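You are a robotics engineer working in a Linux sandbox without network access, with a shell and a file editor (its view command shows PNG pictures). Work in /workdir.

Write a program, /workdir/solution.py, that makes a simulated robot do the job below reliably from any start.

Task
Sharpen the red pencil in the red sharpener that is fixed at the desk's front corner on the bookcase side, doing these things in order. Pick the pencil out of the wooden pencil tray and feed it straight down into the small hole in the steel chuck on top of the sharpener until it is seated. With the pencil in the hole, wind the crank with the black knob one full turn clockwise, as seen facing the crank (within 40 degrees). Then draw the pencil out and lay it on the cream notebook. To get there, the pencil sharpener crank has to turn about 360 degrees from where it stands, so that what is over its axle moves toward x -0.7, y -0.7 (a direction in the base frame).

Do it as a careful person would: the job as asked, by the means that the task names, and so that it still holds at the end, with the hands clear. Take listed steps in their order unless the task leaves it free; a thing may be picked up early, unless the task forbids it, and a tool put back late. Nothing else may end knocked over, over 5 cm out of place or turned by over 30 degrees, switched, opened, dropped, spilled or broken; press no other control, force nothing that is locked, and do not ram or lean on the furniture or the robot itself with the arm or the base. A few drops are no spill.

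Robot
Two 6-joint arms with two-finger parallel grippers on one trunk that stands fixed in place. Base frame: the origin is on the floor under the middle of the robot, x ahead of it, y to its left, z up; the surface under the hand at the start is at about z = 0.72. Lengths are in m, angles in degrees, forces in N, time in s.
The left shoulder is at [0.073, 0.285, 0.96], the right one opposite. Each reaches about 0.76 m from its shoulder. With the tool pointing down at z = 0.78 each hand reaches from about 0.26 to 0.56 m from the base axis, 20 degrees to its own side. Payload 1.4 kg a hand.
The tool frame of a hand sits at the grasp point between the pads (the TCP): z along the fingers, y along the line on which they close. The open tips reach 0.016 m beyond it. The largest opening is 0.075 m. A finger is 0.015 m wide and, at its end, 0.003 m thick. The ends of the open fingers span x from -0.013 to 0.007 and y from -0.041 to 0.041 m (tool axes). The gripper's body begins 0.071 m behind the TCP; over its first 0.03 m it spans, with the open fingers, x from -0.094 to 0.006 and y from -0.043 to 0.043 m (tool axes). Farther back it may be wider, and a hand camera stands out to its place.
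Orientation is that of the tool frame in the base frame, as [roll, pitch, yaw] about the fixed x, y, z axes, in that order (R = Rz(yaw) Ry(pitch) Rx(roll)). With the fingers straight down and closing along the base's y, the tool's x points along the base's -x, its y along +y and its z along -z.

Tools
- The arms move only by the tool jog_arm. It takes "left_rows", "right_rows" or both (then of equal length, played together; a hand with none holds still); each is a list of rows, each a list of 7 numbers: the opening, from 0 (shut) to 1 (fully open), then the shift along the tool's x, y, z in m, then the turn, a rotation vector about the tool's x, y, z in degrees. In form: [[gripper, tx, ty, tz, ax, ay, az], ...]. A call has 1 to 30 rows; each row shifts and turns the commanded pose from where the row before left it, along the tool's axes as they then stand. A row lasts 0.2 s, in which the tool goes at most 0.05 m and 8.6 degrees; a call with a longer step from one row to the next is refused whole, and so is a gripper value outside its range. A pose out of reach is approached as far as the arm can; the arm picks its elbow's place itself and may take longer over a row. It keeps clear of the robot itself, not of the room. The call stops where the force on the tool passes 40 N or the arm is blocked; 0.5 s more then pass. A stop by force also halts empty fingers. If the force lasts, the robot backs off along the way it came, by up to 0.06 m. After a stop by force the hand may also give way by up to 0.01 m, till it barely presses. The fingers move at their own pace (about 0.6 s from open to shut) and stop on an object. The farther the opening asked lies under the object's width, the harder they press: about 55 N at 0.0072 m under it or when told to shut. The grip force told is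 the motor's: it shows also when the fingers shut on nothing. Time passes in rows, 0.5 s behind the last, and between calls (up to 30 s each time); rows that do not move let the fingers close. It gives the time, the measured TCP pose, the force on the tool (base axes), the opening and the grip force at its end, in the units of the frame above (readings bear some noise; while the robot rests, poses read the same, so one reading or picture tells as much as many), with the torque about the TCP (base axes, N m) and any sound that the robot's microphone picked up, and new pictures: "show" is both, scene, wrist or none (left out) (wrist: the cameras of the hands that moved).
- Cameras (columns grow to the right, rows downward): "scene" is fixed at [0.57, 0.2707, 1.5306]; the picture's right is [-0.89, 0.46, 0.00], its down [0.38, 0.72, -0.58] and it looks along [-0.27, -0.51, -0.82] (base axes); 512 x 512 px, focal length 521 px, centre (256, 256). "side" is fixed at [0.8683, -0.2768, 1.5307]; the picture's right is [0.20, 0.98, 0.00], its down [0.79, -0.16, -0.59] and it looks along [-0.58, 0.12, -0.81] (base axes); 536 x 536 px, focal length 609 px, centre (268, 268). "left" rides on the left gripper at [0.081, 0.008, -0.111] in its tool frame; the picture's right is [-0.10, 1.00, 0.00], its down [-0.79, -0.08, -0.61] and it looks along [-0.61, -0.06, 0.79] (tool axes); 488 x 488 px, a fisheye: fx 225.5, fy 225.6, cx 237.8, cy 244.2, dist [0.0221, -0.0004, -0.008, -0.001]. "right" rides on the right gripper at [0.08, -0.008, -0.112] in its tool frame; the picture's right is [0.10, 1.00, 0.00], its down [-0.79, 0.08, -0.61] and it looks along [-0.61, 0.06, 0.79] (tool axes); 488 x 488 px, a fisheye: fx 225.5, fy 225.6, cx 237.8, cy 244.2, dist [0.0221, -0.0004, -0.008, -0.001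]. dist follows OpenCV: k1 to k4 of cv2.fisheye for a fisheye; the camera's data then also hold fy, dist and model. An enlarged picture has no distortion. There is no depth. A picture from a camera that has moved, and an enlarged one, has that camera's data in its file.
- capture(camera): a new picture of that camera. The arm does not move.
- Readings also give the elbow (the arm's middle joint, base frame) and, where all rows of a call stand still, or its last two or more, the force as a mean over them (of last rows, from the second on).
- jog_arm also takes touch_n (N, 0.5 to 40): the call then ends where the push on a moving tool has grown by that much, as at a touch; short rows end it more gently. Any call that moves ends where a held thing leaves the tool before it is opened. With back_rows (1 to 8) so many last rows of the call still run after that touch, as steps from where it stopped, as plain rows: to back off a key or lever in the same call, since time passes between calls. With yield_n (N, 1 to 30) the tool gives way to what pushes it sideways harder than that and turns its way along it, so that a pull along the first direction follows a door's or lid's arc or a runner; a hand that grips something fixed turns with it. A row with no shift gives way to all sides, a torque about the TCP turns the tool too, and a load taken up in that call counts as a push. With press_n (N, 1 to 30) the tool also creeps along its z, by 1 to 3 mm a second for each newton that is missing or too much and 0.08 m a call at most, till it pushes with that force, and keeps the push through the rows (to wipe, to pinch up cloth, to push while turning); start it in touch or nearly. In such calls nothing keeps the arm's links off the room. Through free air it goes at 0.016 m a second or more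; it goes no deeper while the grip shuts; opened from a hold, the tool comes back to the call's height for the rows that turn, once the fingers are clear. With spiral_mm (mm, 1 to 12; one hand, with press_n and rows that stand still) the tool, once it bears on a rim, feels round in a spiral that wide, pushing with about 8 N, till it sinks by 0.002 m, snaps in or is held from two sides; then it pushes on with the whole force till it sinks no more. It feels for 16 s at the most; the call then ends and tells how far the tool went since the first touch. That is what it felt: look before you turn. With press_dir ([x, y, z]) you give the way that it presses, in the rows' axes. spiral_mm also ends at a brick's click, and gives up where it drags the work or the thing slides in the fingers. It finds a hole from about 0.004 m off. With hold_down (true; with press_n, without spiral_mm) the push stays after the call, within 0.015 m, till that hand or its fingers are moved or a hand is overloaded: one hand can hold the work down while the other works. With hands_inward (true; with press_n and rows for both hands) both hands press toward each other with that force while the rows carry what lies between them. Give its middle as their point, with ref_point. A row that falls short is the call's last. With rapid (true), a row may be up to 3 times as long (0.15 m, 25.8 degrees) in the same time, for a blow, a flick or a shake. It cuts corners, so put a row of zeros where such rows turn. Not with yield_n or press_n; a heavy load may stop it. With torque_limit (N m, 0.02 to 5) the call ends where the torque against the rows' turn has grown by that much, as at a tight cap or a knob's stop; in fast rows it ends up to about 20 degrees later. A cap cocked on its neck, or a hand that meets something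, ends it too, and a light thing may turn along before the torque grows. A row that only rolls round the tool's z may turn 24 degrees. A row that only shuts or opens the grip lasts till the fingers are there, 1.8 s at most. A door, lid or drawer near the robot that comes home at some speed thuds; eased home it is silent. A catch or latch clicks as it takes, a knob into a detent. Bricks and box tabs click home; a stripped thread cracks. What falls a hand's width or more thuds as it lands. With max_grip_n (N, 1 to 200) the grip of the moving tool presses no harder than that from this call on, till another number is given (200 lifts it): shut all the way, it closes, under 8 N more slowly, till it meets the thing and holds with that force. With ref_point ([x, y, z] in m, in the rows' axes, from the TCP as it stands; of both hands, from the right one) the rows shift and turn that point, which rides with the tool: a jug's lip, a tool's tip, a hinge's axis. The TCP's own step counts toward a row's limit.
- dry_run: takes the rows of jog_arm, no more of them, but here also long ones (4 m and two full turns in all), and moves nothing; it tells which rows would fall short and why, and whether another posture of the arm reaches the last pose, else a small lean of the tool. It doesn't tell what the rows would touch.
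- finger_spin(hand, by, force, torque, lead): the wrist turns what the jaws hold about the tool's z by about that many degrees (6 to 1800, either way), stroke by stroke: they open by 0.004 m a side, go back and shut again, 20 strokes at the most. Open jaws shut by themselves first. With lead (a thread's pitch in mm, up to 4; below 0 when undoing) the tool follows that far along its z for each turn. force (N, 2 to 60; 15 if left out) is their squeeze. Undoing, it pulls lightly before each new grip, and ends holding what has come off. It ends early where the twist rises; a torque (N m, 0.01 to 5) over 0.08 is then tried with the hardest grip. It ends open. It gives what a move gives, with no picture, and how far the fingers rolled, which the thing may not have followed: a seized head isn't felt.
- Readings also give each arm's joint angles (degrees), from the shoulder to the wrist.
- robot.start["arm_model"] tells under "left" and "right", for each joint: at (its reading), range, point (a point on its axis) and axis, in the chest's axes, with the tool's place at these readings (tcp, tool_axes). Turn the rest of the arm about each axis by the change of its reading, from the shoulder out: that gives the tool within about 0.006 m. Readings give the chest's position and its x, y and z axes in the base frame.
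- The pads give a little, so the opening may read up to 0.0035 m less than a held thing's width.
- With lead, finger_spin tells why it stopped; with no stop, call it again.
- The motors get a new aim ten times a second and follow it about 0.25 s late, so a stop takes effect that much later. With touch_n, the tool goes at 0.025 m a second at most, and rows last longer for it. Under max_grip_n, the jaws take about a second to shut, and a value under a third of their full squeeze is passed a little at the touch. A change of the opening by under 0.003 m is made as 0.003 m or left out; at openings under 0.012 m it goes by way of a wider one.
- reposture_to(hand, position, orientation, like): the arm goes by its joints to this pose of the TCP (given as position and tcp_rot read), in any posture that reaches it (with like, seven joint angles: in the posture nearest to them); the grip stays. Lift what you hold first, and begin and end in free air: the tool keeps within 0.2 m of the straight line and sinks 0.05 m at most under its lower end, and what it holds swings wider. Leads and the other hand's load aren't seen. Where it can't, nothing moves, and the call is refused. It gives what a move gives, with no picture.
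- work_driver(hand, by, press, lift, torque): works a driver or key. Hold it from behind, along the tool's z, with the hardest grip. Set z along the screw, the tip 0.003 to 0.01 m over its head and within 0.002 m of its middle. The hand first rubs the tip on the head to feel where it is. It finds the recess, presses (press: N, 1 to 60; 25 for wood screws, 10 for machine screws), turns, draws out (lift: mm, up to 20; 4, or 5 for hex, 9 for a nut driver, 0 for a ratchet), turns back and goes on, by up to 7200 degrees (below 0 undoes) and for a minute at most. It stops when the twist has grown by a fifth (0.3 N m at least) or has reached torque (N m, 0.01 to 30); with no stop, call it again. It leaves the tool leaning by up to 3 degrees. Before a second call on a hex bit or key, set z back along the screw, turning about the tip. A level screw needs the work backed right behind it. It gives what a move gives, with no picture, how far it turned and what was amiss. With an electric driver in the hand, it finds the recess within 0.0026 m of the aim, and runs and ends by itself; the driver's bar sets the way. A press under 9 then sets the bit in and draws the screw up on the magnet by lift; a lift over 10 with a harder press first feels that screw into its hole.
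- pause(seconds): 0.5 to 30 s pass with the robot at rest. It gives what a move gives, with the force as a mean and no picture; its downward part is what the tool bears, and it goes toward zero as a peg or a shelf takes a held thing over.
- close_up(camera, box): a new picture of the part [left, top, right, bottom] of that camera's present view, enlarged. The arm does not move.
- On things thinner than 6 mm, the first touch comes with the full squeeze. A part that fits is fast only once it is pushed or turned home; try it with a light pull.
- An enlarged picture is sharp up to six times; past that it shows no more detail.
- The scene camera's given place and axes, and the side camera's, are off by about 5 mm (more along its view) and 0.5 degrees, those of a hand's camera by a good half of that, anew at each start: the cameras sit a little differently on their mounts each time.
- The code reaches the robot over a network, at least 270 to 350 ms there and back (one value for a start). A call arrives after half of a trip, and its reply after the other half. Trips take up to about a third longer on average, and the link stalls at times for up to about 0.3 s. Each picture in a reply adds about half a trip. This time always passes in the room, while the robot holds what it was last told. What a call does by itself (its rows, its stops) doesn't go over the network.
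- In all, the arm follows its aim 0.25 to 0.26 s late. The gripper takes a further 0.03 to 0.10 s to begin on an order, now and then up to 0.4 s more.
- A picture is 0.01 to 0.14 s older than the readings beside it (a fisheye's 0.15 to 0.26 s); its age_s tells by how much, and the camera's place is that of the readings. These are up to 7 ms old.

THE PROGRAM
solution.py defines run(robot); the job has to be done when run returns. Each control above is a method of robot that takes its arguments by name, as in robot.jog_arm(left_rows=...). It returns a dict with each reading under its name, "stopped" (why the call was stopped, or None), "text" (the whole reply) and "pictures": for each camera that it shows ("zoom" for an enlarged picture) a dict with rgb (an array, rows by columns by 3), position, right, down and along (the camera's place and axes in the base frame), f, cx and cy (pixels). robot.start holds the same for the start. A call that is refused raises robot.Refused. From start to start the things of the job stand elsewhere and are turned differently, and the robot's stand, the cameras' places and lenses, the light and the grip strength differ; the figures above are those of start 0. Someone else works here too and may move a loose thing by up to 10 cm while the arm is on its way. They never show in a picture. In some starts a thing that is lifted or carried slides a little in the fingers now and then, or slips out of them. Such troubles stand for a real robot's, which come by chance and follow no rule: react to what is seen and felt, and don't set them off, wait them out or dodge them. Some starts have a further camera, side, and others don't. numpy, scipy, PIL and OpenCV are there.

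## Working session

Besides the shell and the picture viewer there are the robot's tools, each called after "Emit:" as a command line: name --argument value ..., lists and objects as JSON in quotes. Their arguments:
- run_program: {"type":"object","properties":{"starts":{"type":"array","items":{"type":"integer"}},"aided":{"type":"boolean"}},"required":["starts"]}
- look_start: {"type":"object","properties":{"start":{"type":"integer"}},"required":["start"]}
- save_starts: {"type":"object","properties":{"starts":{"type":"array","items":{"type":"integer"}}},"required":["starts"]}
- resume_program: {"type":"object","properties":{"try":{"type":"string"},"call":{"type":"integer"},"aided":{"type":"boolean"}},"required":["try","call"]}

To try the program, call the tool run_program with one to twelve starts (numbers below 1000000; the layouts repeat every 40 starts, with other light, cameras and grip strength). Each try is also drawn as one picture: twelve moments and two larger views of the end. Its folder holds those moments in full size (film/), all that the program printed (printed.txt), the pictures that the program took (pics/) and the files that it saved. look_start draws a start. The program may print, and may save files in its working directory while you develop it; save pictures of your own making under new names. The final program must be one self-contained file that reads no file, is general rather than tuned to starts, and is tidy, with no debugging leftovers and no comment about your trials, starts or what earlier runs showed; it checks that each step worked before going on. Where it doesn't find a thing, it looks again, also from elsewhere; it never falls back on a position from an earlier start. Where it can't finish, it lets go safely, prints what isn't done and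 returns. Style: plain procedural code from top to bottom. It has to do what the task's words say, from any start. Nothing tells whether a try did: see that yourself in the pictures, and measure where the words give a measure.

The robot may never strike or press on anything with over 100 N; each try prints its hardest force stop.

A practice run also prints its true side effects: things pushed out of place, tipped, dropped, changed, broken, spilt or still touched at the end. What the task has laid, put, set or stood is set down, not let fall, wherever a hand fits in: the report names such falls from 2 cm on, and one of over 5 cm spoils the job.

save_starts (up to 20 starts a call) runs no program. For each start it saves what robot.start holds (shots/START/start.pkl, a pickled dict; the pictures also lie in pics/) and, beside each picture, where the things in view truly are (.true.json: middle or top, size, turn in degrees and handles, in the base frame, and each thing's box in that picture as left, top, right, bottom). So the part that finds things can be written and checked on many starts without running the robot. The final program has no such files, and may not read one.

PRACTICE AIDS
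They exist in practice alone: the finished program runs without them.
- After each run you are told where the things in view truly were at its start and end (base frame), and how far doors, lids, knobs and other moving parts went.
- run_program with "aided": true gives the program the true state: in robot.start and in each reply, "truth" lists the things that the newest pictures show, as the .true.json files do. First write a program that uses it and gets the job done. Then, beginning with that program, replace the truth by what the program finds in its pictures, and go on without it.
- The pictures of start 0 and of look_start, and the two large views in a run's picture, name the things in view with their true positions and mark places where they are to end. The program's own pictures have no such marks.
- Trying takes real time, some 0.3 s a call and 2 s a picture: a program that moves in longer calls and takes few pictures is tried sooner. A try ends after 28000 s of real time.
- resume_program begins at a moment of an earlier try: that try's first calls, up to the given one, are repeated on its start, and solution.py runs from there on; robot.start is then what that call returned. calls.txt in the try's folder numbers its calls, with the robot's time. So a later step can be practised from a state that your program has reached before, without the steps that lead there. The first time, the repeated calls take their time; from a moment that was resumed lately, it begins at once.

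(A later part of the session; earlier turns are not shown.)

```bash
cd /workdir; cat > p1_head.py <<'E'
"""Sharpen the red pencil and lay it on the notebook.

The right hand picks the pencil up and passes it to the left, which feeds it into the chuck
and winds the crank. The right hand then draws the pencil out and lays it on the notebook.
Lengths are in metres and angles in degrees.
"""
import itertools

import cv2
import numpy as np
from scipy.spatial.transform import Rotation

# Directions. The task names the way in which the top of the crank moves; the desk's front
# edge runs that way, and the crank's axle points square to it, out of the desk.
UP = np.array([0.0, 0.0, 1.0])
ALONG = np.array([-1.0, -1.0, 0.0]) / np.sqrt(2)
FRONT = np.cross(ALONG, UP)

# Sizes of the things.
DESK_Z = 0.72
LYING_Z = DESK_Z + 0.0075
PENCIL_LENGTH, CONE_LENGTH = 0.157, 0.012
BOOK_LENGTH, BOOK_WIDTH, BOOK_Z = 0.15, 0.11, DESK_Z + 0.012
CHUCK_Z, HOLE_DEPTH = DESK_Z + 0.122, 0.04
AXLE_Z, CRANK_RADIUS = DESK_Z + 0.066, 0.035
KNOB_OUT, KNOB_RADIUS = 0.085, 0.012

# Points of a hand, in its tool frame.
FINGERTIP = np.array([0.005, 0.0, 0.016])
LENS = np.array([0.08, 0.0, -0.111])
FULL_OPENING = 0.075


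# ------------------------------------------------------------------------------ geometry

def unit(vector):
    return vector / np.linalg.norm(vector, axis=-1, keepdims=True)


def flat(vector):
    return vector * [1.0, 1.0, 0.0]


def turn(axis, angle):
    return cv2.Rodrigues(np.asarray(axis, float) * np.radians(angle))[0]


def frame(x, z):
    """Tool orientation with the fingers along z and the camera's side toward x."""
    x = unit(x - z * (x @ z))
    return np.column_stack([x, np.cross(z, x), z])


def facing(side, pitch):
    """Tool orientation that comes in from a level direction, pointing down by pitch."""
    return frame(-UP, -side * np.cos(np.radians(pitch)) - UP * np.sin(np.radians(pitch)))


def angle_between(a, b):
    return np.degrees(np.arccos(np.clip(unit(a) @ unit(b), -1.0, 1.0)))


# ------------------------------------------------------------------------------- cameras

def camera_of(picture):
    return dict(picture, axes=np.column_stack([picture[k] for k in ("right", "down", "along")]))


def lens_factor(camera, angle):
    return 1 + sum(k * angle ** (2 * i + 2) for i, k in enumerate(camera["dist"]))


def to_pixels(camera, points):
    x, y, z = np.moveaxis((points - camera["position"]) @ camera["axes"], -1, 0)
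    if camera.get("model") == "fisheye":
        radius = np.hypot(x, y) + 1e-9
        angle = np.minimum(np.arctan2(radius, z), 1.4)
        scale = angle * lens_factor(camera, angle) / radius
    else:
        scale = 1 / np.maximum(z, 1e-6)
    return np.stack([camera["cx"] + camera["f"] * x * scale,
                     camera["cy"] + camera.get("fy", camera["f"]) * y * scale], axis=-1)


def fisheye_rays(camera, pixels):
    x = (pixels[..., 0] - camera["cx"]) / camera["f"]
    y = (pixels[..., 1] - camera["cy"]) / camera["fy"]
    radius = angle = np.hypot(x, y) + 1e-9
    for _ in range(6):
        angle = radius / lens_factor(camera, angle)
    scale = np.sin(angle) / radius
    return np.stack([x * scale, y * scale, np.cos(angle)], axis=-1) @ camera["axes"].T


def orientation_error(camera):
    """The turn that takes a hand camera from its reading to where it truly looks.

    Most straight edges in the room are upright or run along or square to the desk.
    """
    grey = cv2.cvtColor(camera["rgb"], cv2.COLOR_RGB2GRAY)
    found = cv2.createLineSegmentDetector().detect((255 * (grey / 255) ** 0.7).astype(np.uint8))[0]
    if found is None:
        return np.eye(3)
    ends = found.reshape(-1, 2, 2).astype(float)
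    lengths = np.linalg.norm(ends[:, 0] - ends[:, 1], axis=1)
    x, y = ((ends.mean(axis=1) - [camera["cx"], camera["cy"]]) / camera["f"]).T
    on_gripper = (y > -0.2) & (np.abs(x) < np.minimum(0.66, 0.48 + 0.8 * y))
    keep = (lengths > 10) & (np.hypot(x, y) < 1.08) & ~on_gripper
    rays, lengths = fisheye_rays(camera, ends[keep]), lengths[keep]
    normals = unit(np.cross(rays[:, 0], rays[:, 1]))
    room = np.array([ALONG, FRONT, UP])

    guesses = np.radians(list(itertools.product(np.arange(-9, 9.1, 1.5), repeat=3)))
    misfits = np.abs(room @ Rotation.from_rotvec(guesses).as_matrix() @ normals.T).min(axis=1)
    support = np.exp(-(misfits / np.radians(1.5)) ** 2) @ lengths
    support *= np.exp(-(guesses ** 2).sum(axis=1) / np.radians(25) ** 2)
    error = cv2.Rodrigues(guesses[support.argmax()])[0]
    for width in np.radians([2, 1.5, 1.2, 1, 1, 0.8, 0.8, 0.8]):
        turned = normals @ error.T
        nearest = room[np.abs(turned @ room.T).argmin(axis=1)]
        misfit, slope = (turned * nearest).sum(axis=1), np.cross(turned, nearest)
        weighted = slope.T * lengths / (1 + (misfit / width) ** 2) ** 2
        error = cv2.Rodrigues(-np.linalg.solve(weighted @ slope + np.eye(3), weighted @ misfit))[0] @ error
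    return error


def corrected(picture, error, tcp):
    camera = camera_of(picture)
    return dict(camera, axes=error @ camera["axes"], position=tcp + error @ (camera["position"] - tcp))


def log_colours(camera, points):
    """Logarithms of red, green and blue where the camera sees a 2-d array of points."""
    pixels = to_pixels(camera, points).astype(np.float32)
    picture = cv2.GaussianBlur(camera["rgb"].astype(np.float32), (0, 0), 0.6)
    return np.log(cv2.remap(picture, pixels, None, cv2.INTER_LINEAR) + 12)


def grid(origin, across, down, xs, ys):
    """Points of a plane: columns run along across, rows along down."""
    return origin + xs[None, :, None] * across + ys[:, None, None] * down


def steps(reach, step):
    count = int(round(reach / step))
    return np.arange(-count, count + 1) * step


def redness(colours):
    return colours[..., 0] - 2 * colours[..., 1] + colours[..., 2]


def box_mean(image, step, size, offset=(0.0, 0.0)):
    """For each pixel, the mean over a box of that size which lies that far from it."""
    blurred = cv2.blur(image, tuple(2 * int(side / step / 2) + 1 for side in size))
    shift = np.float32([[1, 0, -offset[0] / step], [0, 1, -offset[1] / step]])
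    return cv2.warpAffine(blurred, shift, image.shape[::-1], borderMode=cv2.BORDER_REPLICATE)


def best_match(camera, origin, across, down, reach, step, angles, measure, rate):
    """Lay the picture on a plane and find where, and turned how, rate(image) is highest.

    Returns the score, the place and the direction of the matched image's rows.
    """
    offsets = steps(reach, step)
    image = measure(log_colours(camera, grid(origin, across, down, offsets, offsets)))
    middle, best = len(offsets) // 2, (-np.inf, origin, across)
    for angle in angles:
        spin = cv2.getRotationMatrix2D((middle, middle), float(angle), 1.0)
        scores = rate(cv2.warpAffine(image, spin, image.shape[:2], borderMode=cv2.BORDER_REPLICATE))
        row, column = np.unravel_index(scores.argmax(), scores.shape)
        if scores[row, column] > best[0]:
            spin = turn(np.cross(across, down), angle)
            place = origin + spin @ (offsets[column] * across + offsets[row] * down)
            best = (scores[row, column], place, spin @ across)
    return best

E
cat > p2_find.py <<'E'

# ------------------------------------------------------------------------ finding things

def find_red_block(camera, origin, reach):
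    """Roughly where the sharpener's red body is, as a point at the chuck's height."""
    step = 0.004

    def rate(red):
        red = np.clip(red, 0.4, 1.1)
        return box_mean(red, step, (0.075, 0.075)) - 0.5 * box_mean(red, step, (0.2, 0.2))

    origin = flat(origin) + UP * (DESK_Z + 0.055)
    score, place, _ = best_match(camera, origin, ALONG, FRONT, reach, step, [0], redness, rate)
    return score, flat(place) + UP * CHUCK_Z


def find_hole(camera, guess, reach):
    """The middle of the dark square in the chuck's top, or None."""
    step = 0.0004

    def rate(colours):
        light = colours.mean(axis=2)
        tint = np.abs(redness(colours)) + np.abs(colours[..., 0] - colours[..., 2])
        rims = [box_mean(light, step, size, offset) for side in (-0.009, 0.009)
                for size, offset in (((0.007, 0.012), (side, 0)), ((0.012, 0.007), (0, side)))]
        rim = (np.min(rims, axis=0) + np.mean(rims, axis=0)) / 2
        return rim - box_mean(light, step, (0.01, 0.01)) - 0.5 * box_mean(tint, step, (0.03, 0.03))

    score, place, _ = best_match(camera, guess, ALONG, FRONT, reach + 0.02, step, [0],
                                 lambda colours: colours, rate)
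    return score, place


def find_book(camera, origin, reach):
    """The notebook's middle and the direction of its long side, or None."""
    step = 0.003

    def rate(light):
        contrasts = []
        for side in (-1, 1):
            for size, half in (((0.009, 0.8 * BOOK_WIDTH), np.array([BOOK_LENGTH / 2, 0])),
                               ((0.8 * BOOK_LENGTH, 0.009), np.array([0, BOOK_WIDTH / 2]))):
                inner, outer = (box_mean(light, step, size, side * (half + gap * unit(half)))
                                for gap in (-0.007, 0.009))
                contrasts.append(inner - outer)
        size = (0.85 * BOOK_LENGTH, 0.85 * BOOK_WIDTH)
        spread = np.sqrt(np.abs(box_mean(light ** 2, step, size) - box_mean(light, step, size) ** 2))
        return (np.min(contrasts, axis=0) + np.mean(contrasts, axis=0)) / 2 - spread

    origin = flat(origin) + UP * BOOK_Z
    score, place, direction = best_match(camera, origin, ALONG, FRONT, reach, step, range(0, 180, 4),
                                         lambda colours: colours[..., 1], rate)
    return score, place, direction


def red_ridge(red, step):
    """How well each pixel is the middle of a red bar, a pencil wide, that runs along the rows."""
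    flanks = [box_mean(red, step, (0.008, 0.003), (0, side)) for side in (-0.0075, 0.0075)]
    return box_mean(red, step, (0.008, 0.005)) - np.maximum(*flanks)


def find_red_bar(camera, origin, across, down, reach, angles, length):
    """A point on the pencil's red shaft, as it appears in a plane, and its direction."""
    step = 0.0015 if reach > 0.15 else 0.001

    def rate(red):
        return box_mean(np.clip(red_ridge(red, step) / 0.4, 0, 1), step, (length, 0))

    score, place, direction = best_match(camera, origin, across, down, reach, step, angles, redness, rate)
    return score, place, direction
E
cat > dv.py <<'E'
import pickle,json,glob,numpy as np,cv2,time
np.set_printoptions(precision=2,suppress=True,linewidth=170)
exec(open('p1_head.py').read()+open('p2_find.py').read())
def start(s):
    st=pickle.load(open(f'shots/{s}/start.pkl','rb'));T={}
    for c in ('scene','side','right','left'):
        for t in json.load(open(f'shots/{s}/pics/000_{c}.true.json'))['things']: T.setdefault(t['name'],t)
    return st,T
E
cat > t5.py <<'E'
from dv import *
O=np.array([0.5,-0.15,LYING_Z])
for s in range(30):
    st,T=start(s);o=f'{s:2d}'
    for c in ('scene','side'):
        cam=camera_of(st['pictures'][c]);t0=time.time()
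        a,p=find_red_block(cam,O,0.45);H=np.array(T['sharpener hole']['top'])+[0,0,.04]
        a2,p2=find_hole(cam,p,0.04)
        b,q,d=find_book(cam,O,0.4)
        e,r,d2=find_red_bar(cam,O,ALONG,FRONT,0.4,range(0,180,2),0.14)
        n=lambda x:np.linalg.norm(flat(x))*1000
        o+=f' | red {a:.2f} {n(p-H):3.0f} hole {a2:5.2f} {n(p2-H):3.0f} book {b:.2f} {n(q-T["stamp book"]["centre"]):3.0f} pen {e:.2f} {n(r-T["pencil"]["centre"]):3.0f} {time.time()-t0:.1f}s'
    print(o)
E
python3 t5.py
```

```text
 0 | red 0.40   4 hole  0.90   6 book 1.24  11 pen 0.98   5 0.6s | red 0.41  34 hole  1.20   7 book 0.82  10 pen 1.00   5 0.6s
 1 | red 0.37  40 hole  0.72  12 book 1.43  15 pen 1.00  17 0.6s | red 0.34   6 hole  1.19   2 book 1.18   4 pen 0.99  12 0.6s
 2 | red 0.40  34 hole  0.88  10 book 1.29  15 pen 1.00  23 0.5s | red 0.41  31 hole  0.88   5 book 1.40   6 pen 0.98  15 0.6s
 3 | red 0.39  48 hole  0.98  19 book 1.33  16 pen 1.00  12 0.6s | red 0.36   4 hole  0.75   9 book 1.42   9 pen 0.99   2 0.6s
 4 | red 0.40  18 hole  1.24   8 book 1.28  10 pen 0.98   5 0.6s | red 0.40  34 hole  0.65   7 book 1.20   7 pen 0.83  15 0.5s
 5 | red 0.38  11 hole  1.44   5 book 1.19   6 pen 0.87   2 0.5s | red 0.41  36 hole  0.82   6 book 1.38   4 pen 1.00  11 0.5s
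 6 | red 0.45  14 hole  1.32   5 book 1.22   2 pen 0.59  12 0.5s | red 0.41  31 hole  1.16   5 book 1.40   5 pen 1.00   8 0.7s
 7 | red 0.37  16 hole  1.36   8 book 1.20   9 pen 0.98  16 0.7s | red 0.35  24 hole  0.94   2 book 0.84   2 pen 1.00  12 0.7s
 8 | red 0.39  19 hole  1.30   5 book 1.26   6 pen 0.88   9 0.6s | red 0.41  38 hole  0.43  12 book 1.38  14 pen 0.95  21 0.6s
 9 | red 0.43  11 hole  1.34   9 book 1.18   9 pen 0.45  48 0.6s | red 0.45  24 hole  0.97   9 book 0.92   9 pen 0.85  11 0.6s
10 | red 0.36 379 hole -0.07 358 book 1.29   7 pen 1.00   8 0.6s | red 0.40   5 hole  1.07   4 book 1.19   6 pen 0.89   7 0.7s
11 | red 0.45  34 hole  1.05   8 book 1.38  10 pen 1.00  13 0.6s | red 0.44  27 hole  1.03   6 book 1.30   8 pen 0.95   4 0.5s
12 | red 0.42  30 hole  1.24   1 book 1.33   1 pen 0.77  11 0.6s | red 0.40   8 hole  0.81   5 book 1.18   3 pen 0.58  10 0.7s
13 | red 0.42   6 hole  1.30   8 book 0.96  13 pen 0.99   7 0.6s | red 0.49  11 hole  0.55   4 book 1.36   3 pen 1.00  11 0.6s
14 | red 0.41  27 hole  1.15   6 book 0.75   7 pen 0.61  17 0.6s | red 0.38 365 hole -0.06 354 book 1.31   4 pen 1.00  10 0.7s
15 | red 0.41  29 hole  1.04   9 book 1.33   9 pen 1.00  20 0.6s | red 0.37  26 hole  1.16   4 book 1.21   5 pen 1.00   5 0.6s
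16 | red 0.38  33 hole  1.26   8 book 1.34   9 pen 0.71  17 0.6s | red 0.39  19 hole  0.75   9 book 1.42  11 pen 0.92   5 0.6s
17 | red 0.36  14 hole  1.26   7 book 1.20   9 pen 0.68   8 0.6s | red 0.40  38 hole  0.90   2 book 1.43   2 pen 1.00   9 0.6s
18 | red 0.43  33 hole  1.20   7 book 1.25  10 pen 1.00  17 0.6s | red 0.34 379 hole -0.07 416 book 1.28   2 pen 1.00   9 0.6s
19 | red 0.36  23 hole  1.46   2 book 1.38   4 pen 0.78   2 0.7s | red 0.40  14 hole  1.21   8 book 1.17   8 pen 0.53   4 0.6s
20 | red 0.40  30 hole  0.58   4 book 1.32   6 pen 0.99  17 0.7s | red 0.37  23 hole  1.06   9 book 1.22  10 pen 0.98  21 0.6s
21 | red 0.39   9 hole  1.29  11 book 1.22  12 pen 0.63  14 0.6s | red 0.37  20 hole  1.08   2 book 1.33   5 pen 1.00   9 0.6s
22 | red 0.34 384 hole -0.13 349 book 1.10   8 pen 1.00   7 0.6s | red 0.43  25 hole  0.90  12 book 0.79  15 pen 1.00  18 0.6s
23 | red 0.39  42 hole  0.78  11 book 1.42  13 pen 1.00  23 0.6s | red 0.41  35 hole  0.55   8 book 1.20  10 pen 0.82  19 0.6s
24 | red 0.41  43 hole  0.92  12 book 1.44  11 pen 1.00  22 0.6s | red 0.40  38 hole  0.93  12 book 1.28  14 pen 0.83  22 0.6s
25 | red 0.36 361 hole -0.08 388 book 1.22  14 pen 1.00  25 0.6s | red 0.39  10 hole  0.54  14 book 1.35  17 pen 0.89   8 0.6s
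26 | red 0.37 375 hole -0.03 357 book 1.11   3 pen 0.94   7 0.6s | red 0.37   7 hole  1.38   2 book 1.13   3 pen 0.99  14 0.6s
27 | red 0.41   4 hole  1.29   2 book 1.16   2 pen 0.92   7 0.6s | red 0.46  34 hole  1.12   5 book 1.36   6 pen 1.00  13 0.6s
28 | red 0.38  22 hole  1.13  14 book 0.82  15 pen 1.00  13 0.6s | red 0.37 374 hole  0.01 373 book 1.28   4 pen 0.99  11 0.6s
29 | red 0.41   6 hole  1.14   8 book 1.23  14 pen 0.95   8 0.6s | red 0.40  35 hole  0.77   5 book 1.18   4 pen 0.47  12 0.6s
```

```bash
cd /workdir && ls && cat p1_head.py && cat p2_find.py
```

```text
dv.py
e1.py
e2.py
e3.py
e4.py
ehead.py
geo.py
kin.py
lib0.py
lib1.py
mont.py
p1_head.py
p2_find.py
pics
runs
shots
show.py
solution.py
start0
summ.py
t1.py
t2.py
t3.py
t4.py
t5.py
v
"""Sharpen the red pencil and lay it on the notebook.

The right hand picks the pencil up and passes it to the left, which feeds it into the chuck
and winds the crank. The right hand then draws the pencil out and lays it on the notebook.
Lengths are in metres and angles in degrees.
"""
import itertools

import cv2
import numpy as np
from scipy.spatial.transform import Rotation

# Directions. The task names the way in which the top of the crank moves; the desk's front
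# edge runs that way, and the crank's axle points square to it, out of the desk.
UP = np.array([0.0, 0.0, 1.0])
ALONG = np.array([-1.0, -1.0, 0.0]) / np.sqrt(2)
FRONT = np.cross(ALONG, UP)

# Sizes of the things.
DESK_Z = 0.72
LYING_Z = DESK_Z + 0.0075
PENCIL_LENGTH, CONE_LENGTH = 0.157, 0.012
BOOK_LENGTH, BOOK_WIDTH, BOOK_Z = 0.15, 0.11, DESK_Z + 0.012
CHUCK_Z, HOLE_DEPTH = DESK_Z + 0.122, 0.04
AXLE_Z, CRANK_RADIUS = DESK_Z + 0.066, 0.035
KNOB_OUT, KNOB_RADIUS = 0.085, 0.012

# Points of a hand, in its tool frame.
FINGERTIP = np.array([0.005, 0.0, 0.016])
LENS = np.array([0.08, 0.0, -0.111])
FULL_OPENING = 0.075


# ------------------------------------------------------------------------------ geometry

def unit(vector):
    return vector / np.linalg.norm(vector, axis=-1, keepdims=True)


def flat(vector):
    return vector * [1.0, 1.0, 0.0]


def turn(axis, angle):
    return cv2.Rodrigues(np.asarray(axis, float) * np.radians(angle))[0]


def frame(x, z):
    """Tool orientation with the fingers along z and the camera's side toward x."""
    x = unit(x - z * (x @ z))
    return np.column_stack([x, np.cross(z, x), z])


def facing(side, pitch):
    """Tool orientation that comes in from a level direction, pointing down by pitch."""
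    return frame(-UP, -side * np.cos(np.radians(pitch)) - UP * np.sin(np.radians(pitch)))


def angle_between(a, b):
    return np.degrees(np.arccos(np.clip(unit(a) @ unit(b), -1.0, 1.0)))


# ------------------------------------------------------------------------------- cameras

def camera_of(picture):
    return dict(picture, axes=np.column_stack([picture[k] for k in ("right", "down", "along")]))


def lens_factor(camera, angle):
    return 1 + sum(k * angle ** (2 * i + 2) for i, k in enumerate(camera["dist"]))


def to_pixels(camera, points):
    x, y, z = np.moveaxis((points - camera["position"]) @ camera["axes"], -1, 0)
    if camera.get("model") == "fisheye":
        radius = np.hypot(x, y) + 1e-9
        angle = np.minimum(np.arctan2(radius, z), 1.4)
        scale = angle * lens_factor(camera, angle) / radius
    else:
        scale = 1 / np.maximum(z, 1e-6)
    return np.stack([camera["cx"] + camera["f"] * x * scale,
                     camera["cy"] + camera.get("fy", camera["f"]) * y * scale], axis=-1)


def fisheye_rays(camera, pixels):
    x = (pixels[..., 0] - camera["cx"]) / camera["f"]
    y = (pixels[..., 1] - camera["cy"]) / camera["fy"]
    radius = angle = np.hypot(x, y) + 1e-9
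    for _ in range(6):
        angle = radius / lens_factor(camera, angle)
    scale = np.sin(angle) / radius
    return np.stack([x * scale, y * scale, np.cos(angle)], axis=-1) @ camera["axes"].T


def orientation_error(camera):
    """The turn that takes a hand camera from its reading to where it truly looks.

    Most straight edges in the room are upright or run along or square to the desk.
    """
    grey = cv2.cvtColor(camera["rgb"], cv2.COLOR_RGB2GRAY)
    found = cv2.createLineSegmentDetector().detect((255 * (grey / 255) ** 0.7).astype(np.uint8))[0]
    if found is None:
        return np.eye(3)
    ends = found.reshape(-1, 2, 2).astype(float)
    lengths = np.linalg.norm(ends[:, 0] - ends[:, 1], axis=1)
    x, y = ((ends.mean(axis=1) - [camera["cx"], camera["cy"]]) / camera["f"]).T
    on_gripper = (y > -0.2) & (np.abs(x) < np.minimum(0.66, 0.48 + 0.8 * y))
    keep = (lengths > 10) & (np.hypot(x, y) < 1.08) & ~on_gripper
    rays, lengths = fisheye_rays(camera, ends[keep]), lengths[keep]
    normals = unit(np.cross(rays[:, 0], rays[:, 1]))
    room = np.array([ALONG, FRONT, UP])

    guesses = np.radians(list(itertools.product(np.arange(-9, 9.1, 1.5), repeat=3)))
    misfits = np.abs(room @ Rotation.from_rotvec(guesses).as_matrix() @ normals.T).min(axis=1)
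    support = np.exp(-(misfits / np.radians(1.5)) ** 2) @ lengths
    support *= np.exp(-(guesses ** 2).sum(axis=1) / np.radians(25) ** 2)
    error = cv2.Rodrigues(guesses[support.argmax()])[0]
    for width in np.radians([2, 1.5, 1.2, 1, 1, 0.8, 0.8, 0.8]):
        turned = normals @ error.T
        nearest = room[np.abs(turned @ room.T).argmin(axis=1)]
        misfit, slope = (turned * nearest).sum(axis=1), np.cross(turned, nearest)
        weighted = slope.T * lengths / (1 + (misfit / width) ** 2) ** 2
        error = cv2.Rodrigues(-np.linalg.solve(weighted @ slope + np.eye(3), weighted @ misfit))[0] @ error
    return error


def corrected(picture, error, tcp):
    camera = camera_of(picture)
    return dict(camera, axes=error @ camera["axes"], position=tcp + error @ (camera["position"] - tcp))


def log_colours(camera, points):
    """Logarithms of red, green and blue where the camera sees a 2-d array of points."""
    pixels = to_pixels(camera, points).astype(np.float32)
    picture = cv2.GaussianBlur(camera["rgb"].astype(np.float32), (0, 0), 0.6)
    return np.log(cv2.remap(picture, pixels, None, cv2.INTER_LINEAR) + 12)


def grid(origin, across, down, xs, ys):
    """Points of a plane: columns run along across, rows along down."""
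    return origin + xs[None, :, None] * across + ys[:, None, None] * down


def steps(reach, step):
    count = int(round(reach / step))
    return np.arange(-count, count + 1) * step


def redness(colours):
    return colours[..., 0] - 2 * colours[..., 1] + colours[..., 2]


def box_mean(image, step, size, offset=(0.0, 0.0)):
    """For each pixel, the mean over a box of that size which lies that far from it."""
    blurred = cv2.blur(image, tuple(2 * int(side / step / 2) + 1 for side in size))
    shift = np.float32([[1, 0, -offset[0] / step], [0, 1, -offset[1] / step]])
    return cv2.warpAffine(blurred, shift, image.shape[::-1], borderMode=cv2.BORDER_REPLICATE)


def best_match(camera, origin, across, down, reach, step, angles, measure, rate):
    """Lay the picture on a plane and find where, and turned how, rate(image) is highest.

    Returns the score, the place and the direction of the matched image's rows.
    """
    offsets = steps(reach, step)
    image = measure(log_colours(camera, grid(origin, across, down, offsets, offsets)))
    middle, best = len(offsets) // 2, (-np.inf, origin, across)
    for angle in angles:
        spin = cv2.getRotationMatrix2D((middle, middle), float(angle), 1.0)
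        scores = rate(cv2.warpAffine(image, spin, image.shape[:2], borderMode=cv2.BORDER_REPLICATE))
        row, column = np.unravel_index(scores.argmax(), scores.shape)
        if scores[row, column] > best[0]:
            spin = turn(np.cross(across, down), angle)
            place = origin + spin @ (offsets[column] * across + offsets[row] * down)
            best = (scores[row, column], place, spin @ across)
    return best


# ------------------------------------------------------------------------ finding things

def find_red_block(camera, origin, reach):
    """Roughly where the sharpener's red body is, as a point at the chuck's height."""
    step = 0.004

    def rate(red):
        red = np.clip(red, 0.4, 1.1)
        return box_mean(red, step, (0.075, 0.075)) - 0.5 * box_mean(red, step, (0.2, 0.2))

    origin = flat(origin) + UP * (DESK_Z + 0.055)
    score, place, _ = best_match(camera, origin, ALONG, FRONT, reach, step, [0], redness, rate)
    return score, flat(place) + UP * CHUCK_Z


def find_hole(camera, guess, reach):
    """The middle of the dark square in the chuck's top, or None."""
    step = 0.0004

    def rate(colours):
        light = colours.mean(axis=2)
        tint = np.abs(redness(colours)) + np.abs(colours[..., 0] - colours[..., 2])
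        rims = [box_mean(light, step, size, offset) for side in (-0.009, 0.009)
                for size, offset in (((0.007, 0.012), (side, 0)), ((0.012, 0.007), (0, side)))]
        rim = (np.min(rims, axis=0) + np.mean(rims, axis=0)) / 2
        return rim - box_mean(light, step, (0.01, 0.01)) - 0.5 * box_mean(tint, step, (0.03, 0.03))

    score, place, _ = best_match(camera, guess, ALONG, FRONT, reach + 0.02, step, [0],
                                 lambda colours: colours, rate)
    return score, place


def find_book(camera, origin, reach):
    """The notebook's middle and the direction of its long side, or None."""
    step = 0.003

    def rate(light):
        contrasts = []
        for side in (-1, 1):
            for size, half in (((0.009, 0.8 * BOOK_WIDTH), np.array([BOOK_LENGTH / 2, 0])),
                               ((0.8 * BOOK_LENGTH, 0.009), np.array([0, BOOK_WIDTH / 2]))):
                inner, outer = (box_mean(light, step, size, side * (half + gap * unit(half)))
                                for gap in (-0.007, 0.009))
                contrasts.append(inner - outer)
        size = (0.85 * BOOK_LENGTH, 0.85 * BOOK_WIDTH)
        spread = np.sqrt(np.abs(box_mean(light ** 2, step, size) - box_mean(light, step, size) ** 2))
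        return (np.min(contrasts, axis=0) + np.mean(contrasts, axis=0)) / 2 - spread

    origin = flat(origin) + UP * BOOK_Z
    score, place, direction = best_match(camera, origin, ALONG, FRONT, reach, step, range(0, 180, 4),
                                         lambda colours: colours[..., 1], rate)
    return score, place, direction


def red_ridge(red, step):
    """How well each pixel is the middle of a red bar, a pencil wide, that runs along the rows."""
    flanks = [box_mean(red, step, (0.008, 0.003), (0, side)) for side in (-0.0075, 0.0075)]
    return box_mean(red, step, (0.008, 0.005)) - np.maximum(*flanks)


def find_red_bar(camera, origin, across, down, reach, angles, length):
    """A point on the pencil's red shaft, as it appears in a plane, and its direction."""
    step = 0.0015 if reach > 0.15 else 0.001

    def rate(red):
        return box_mean(np.clip(red_ridge(red, step) / 0.4, 0, 1), step, (length, 0))

    score, place, direction = best_match(camera, origin, across, down, reach, step, angles, redness, rate)
    return score, place, direction
```

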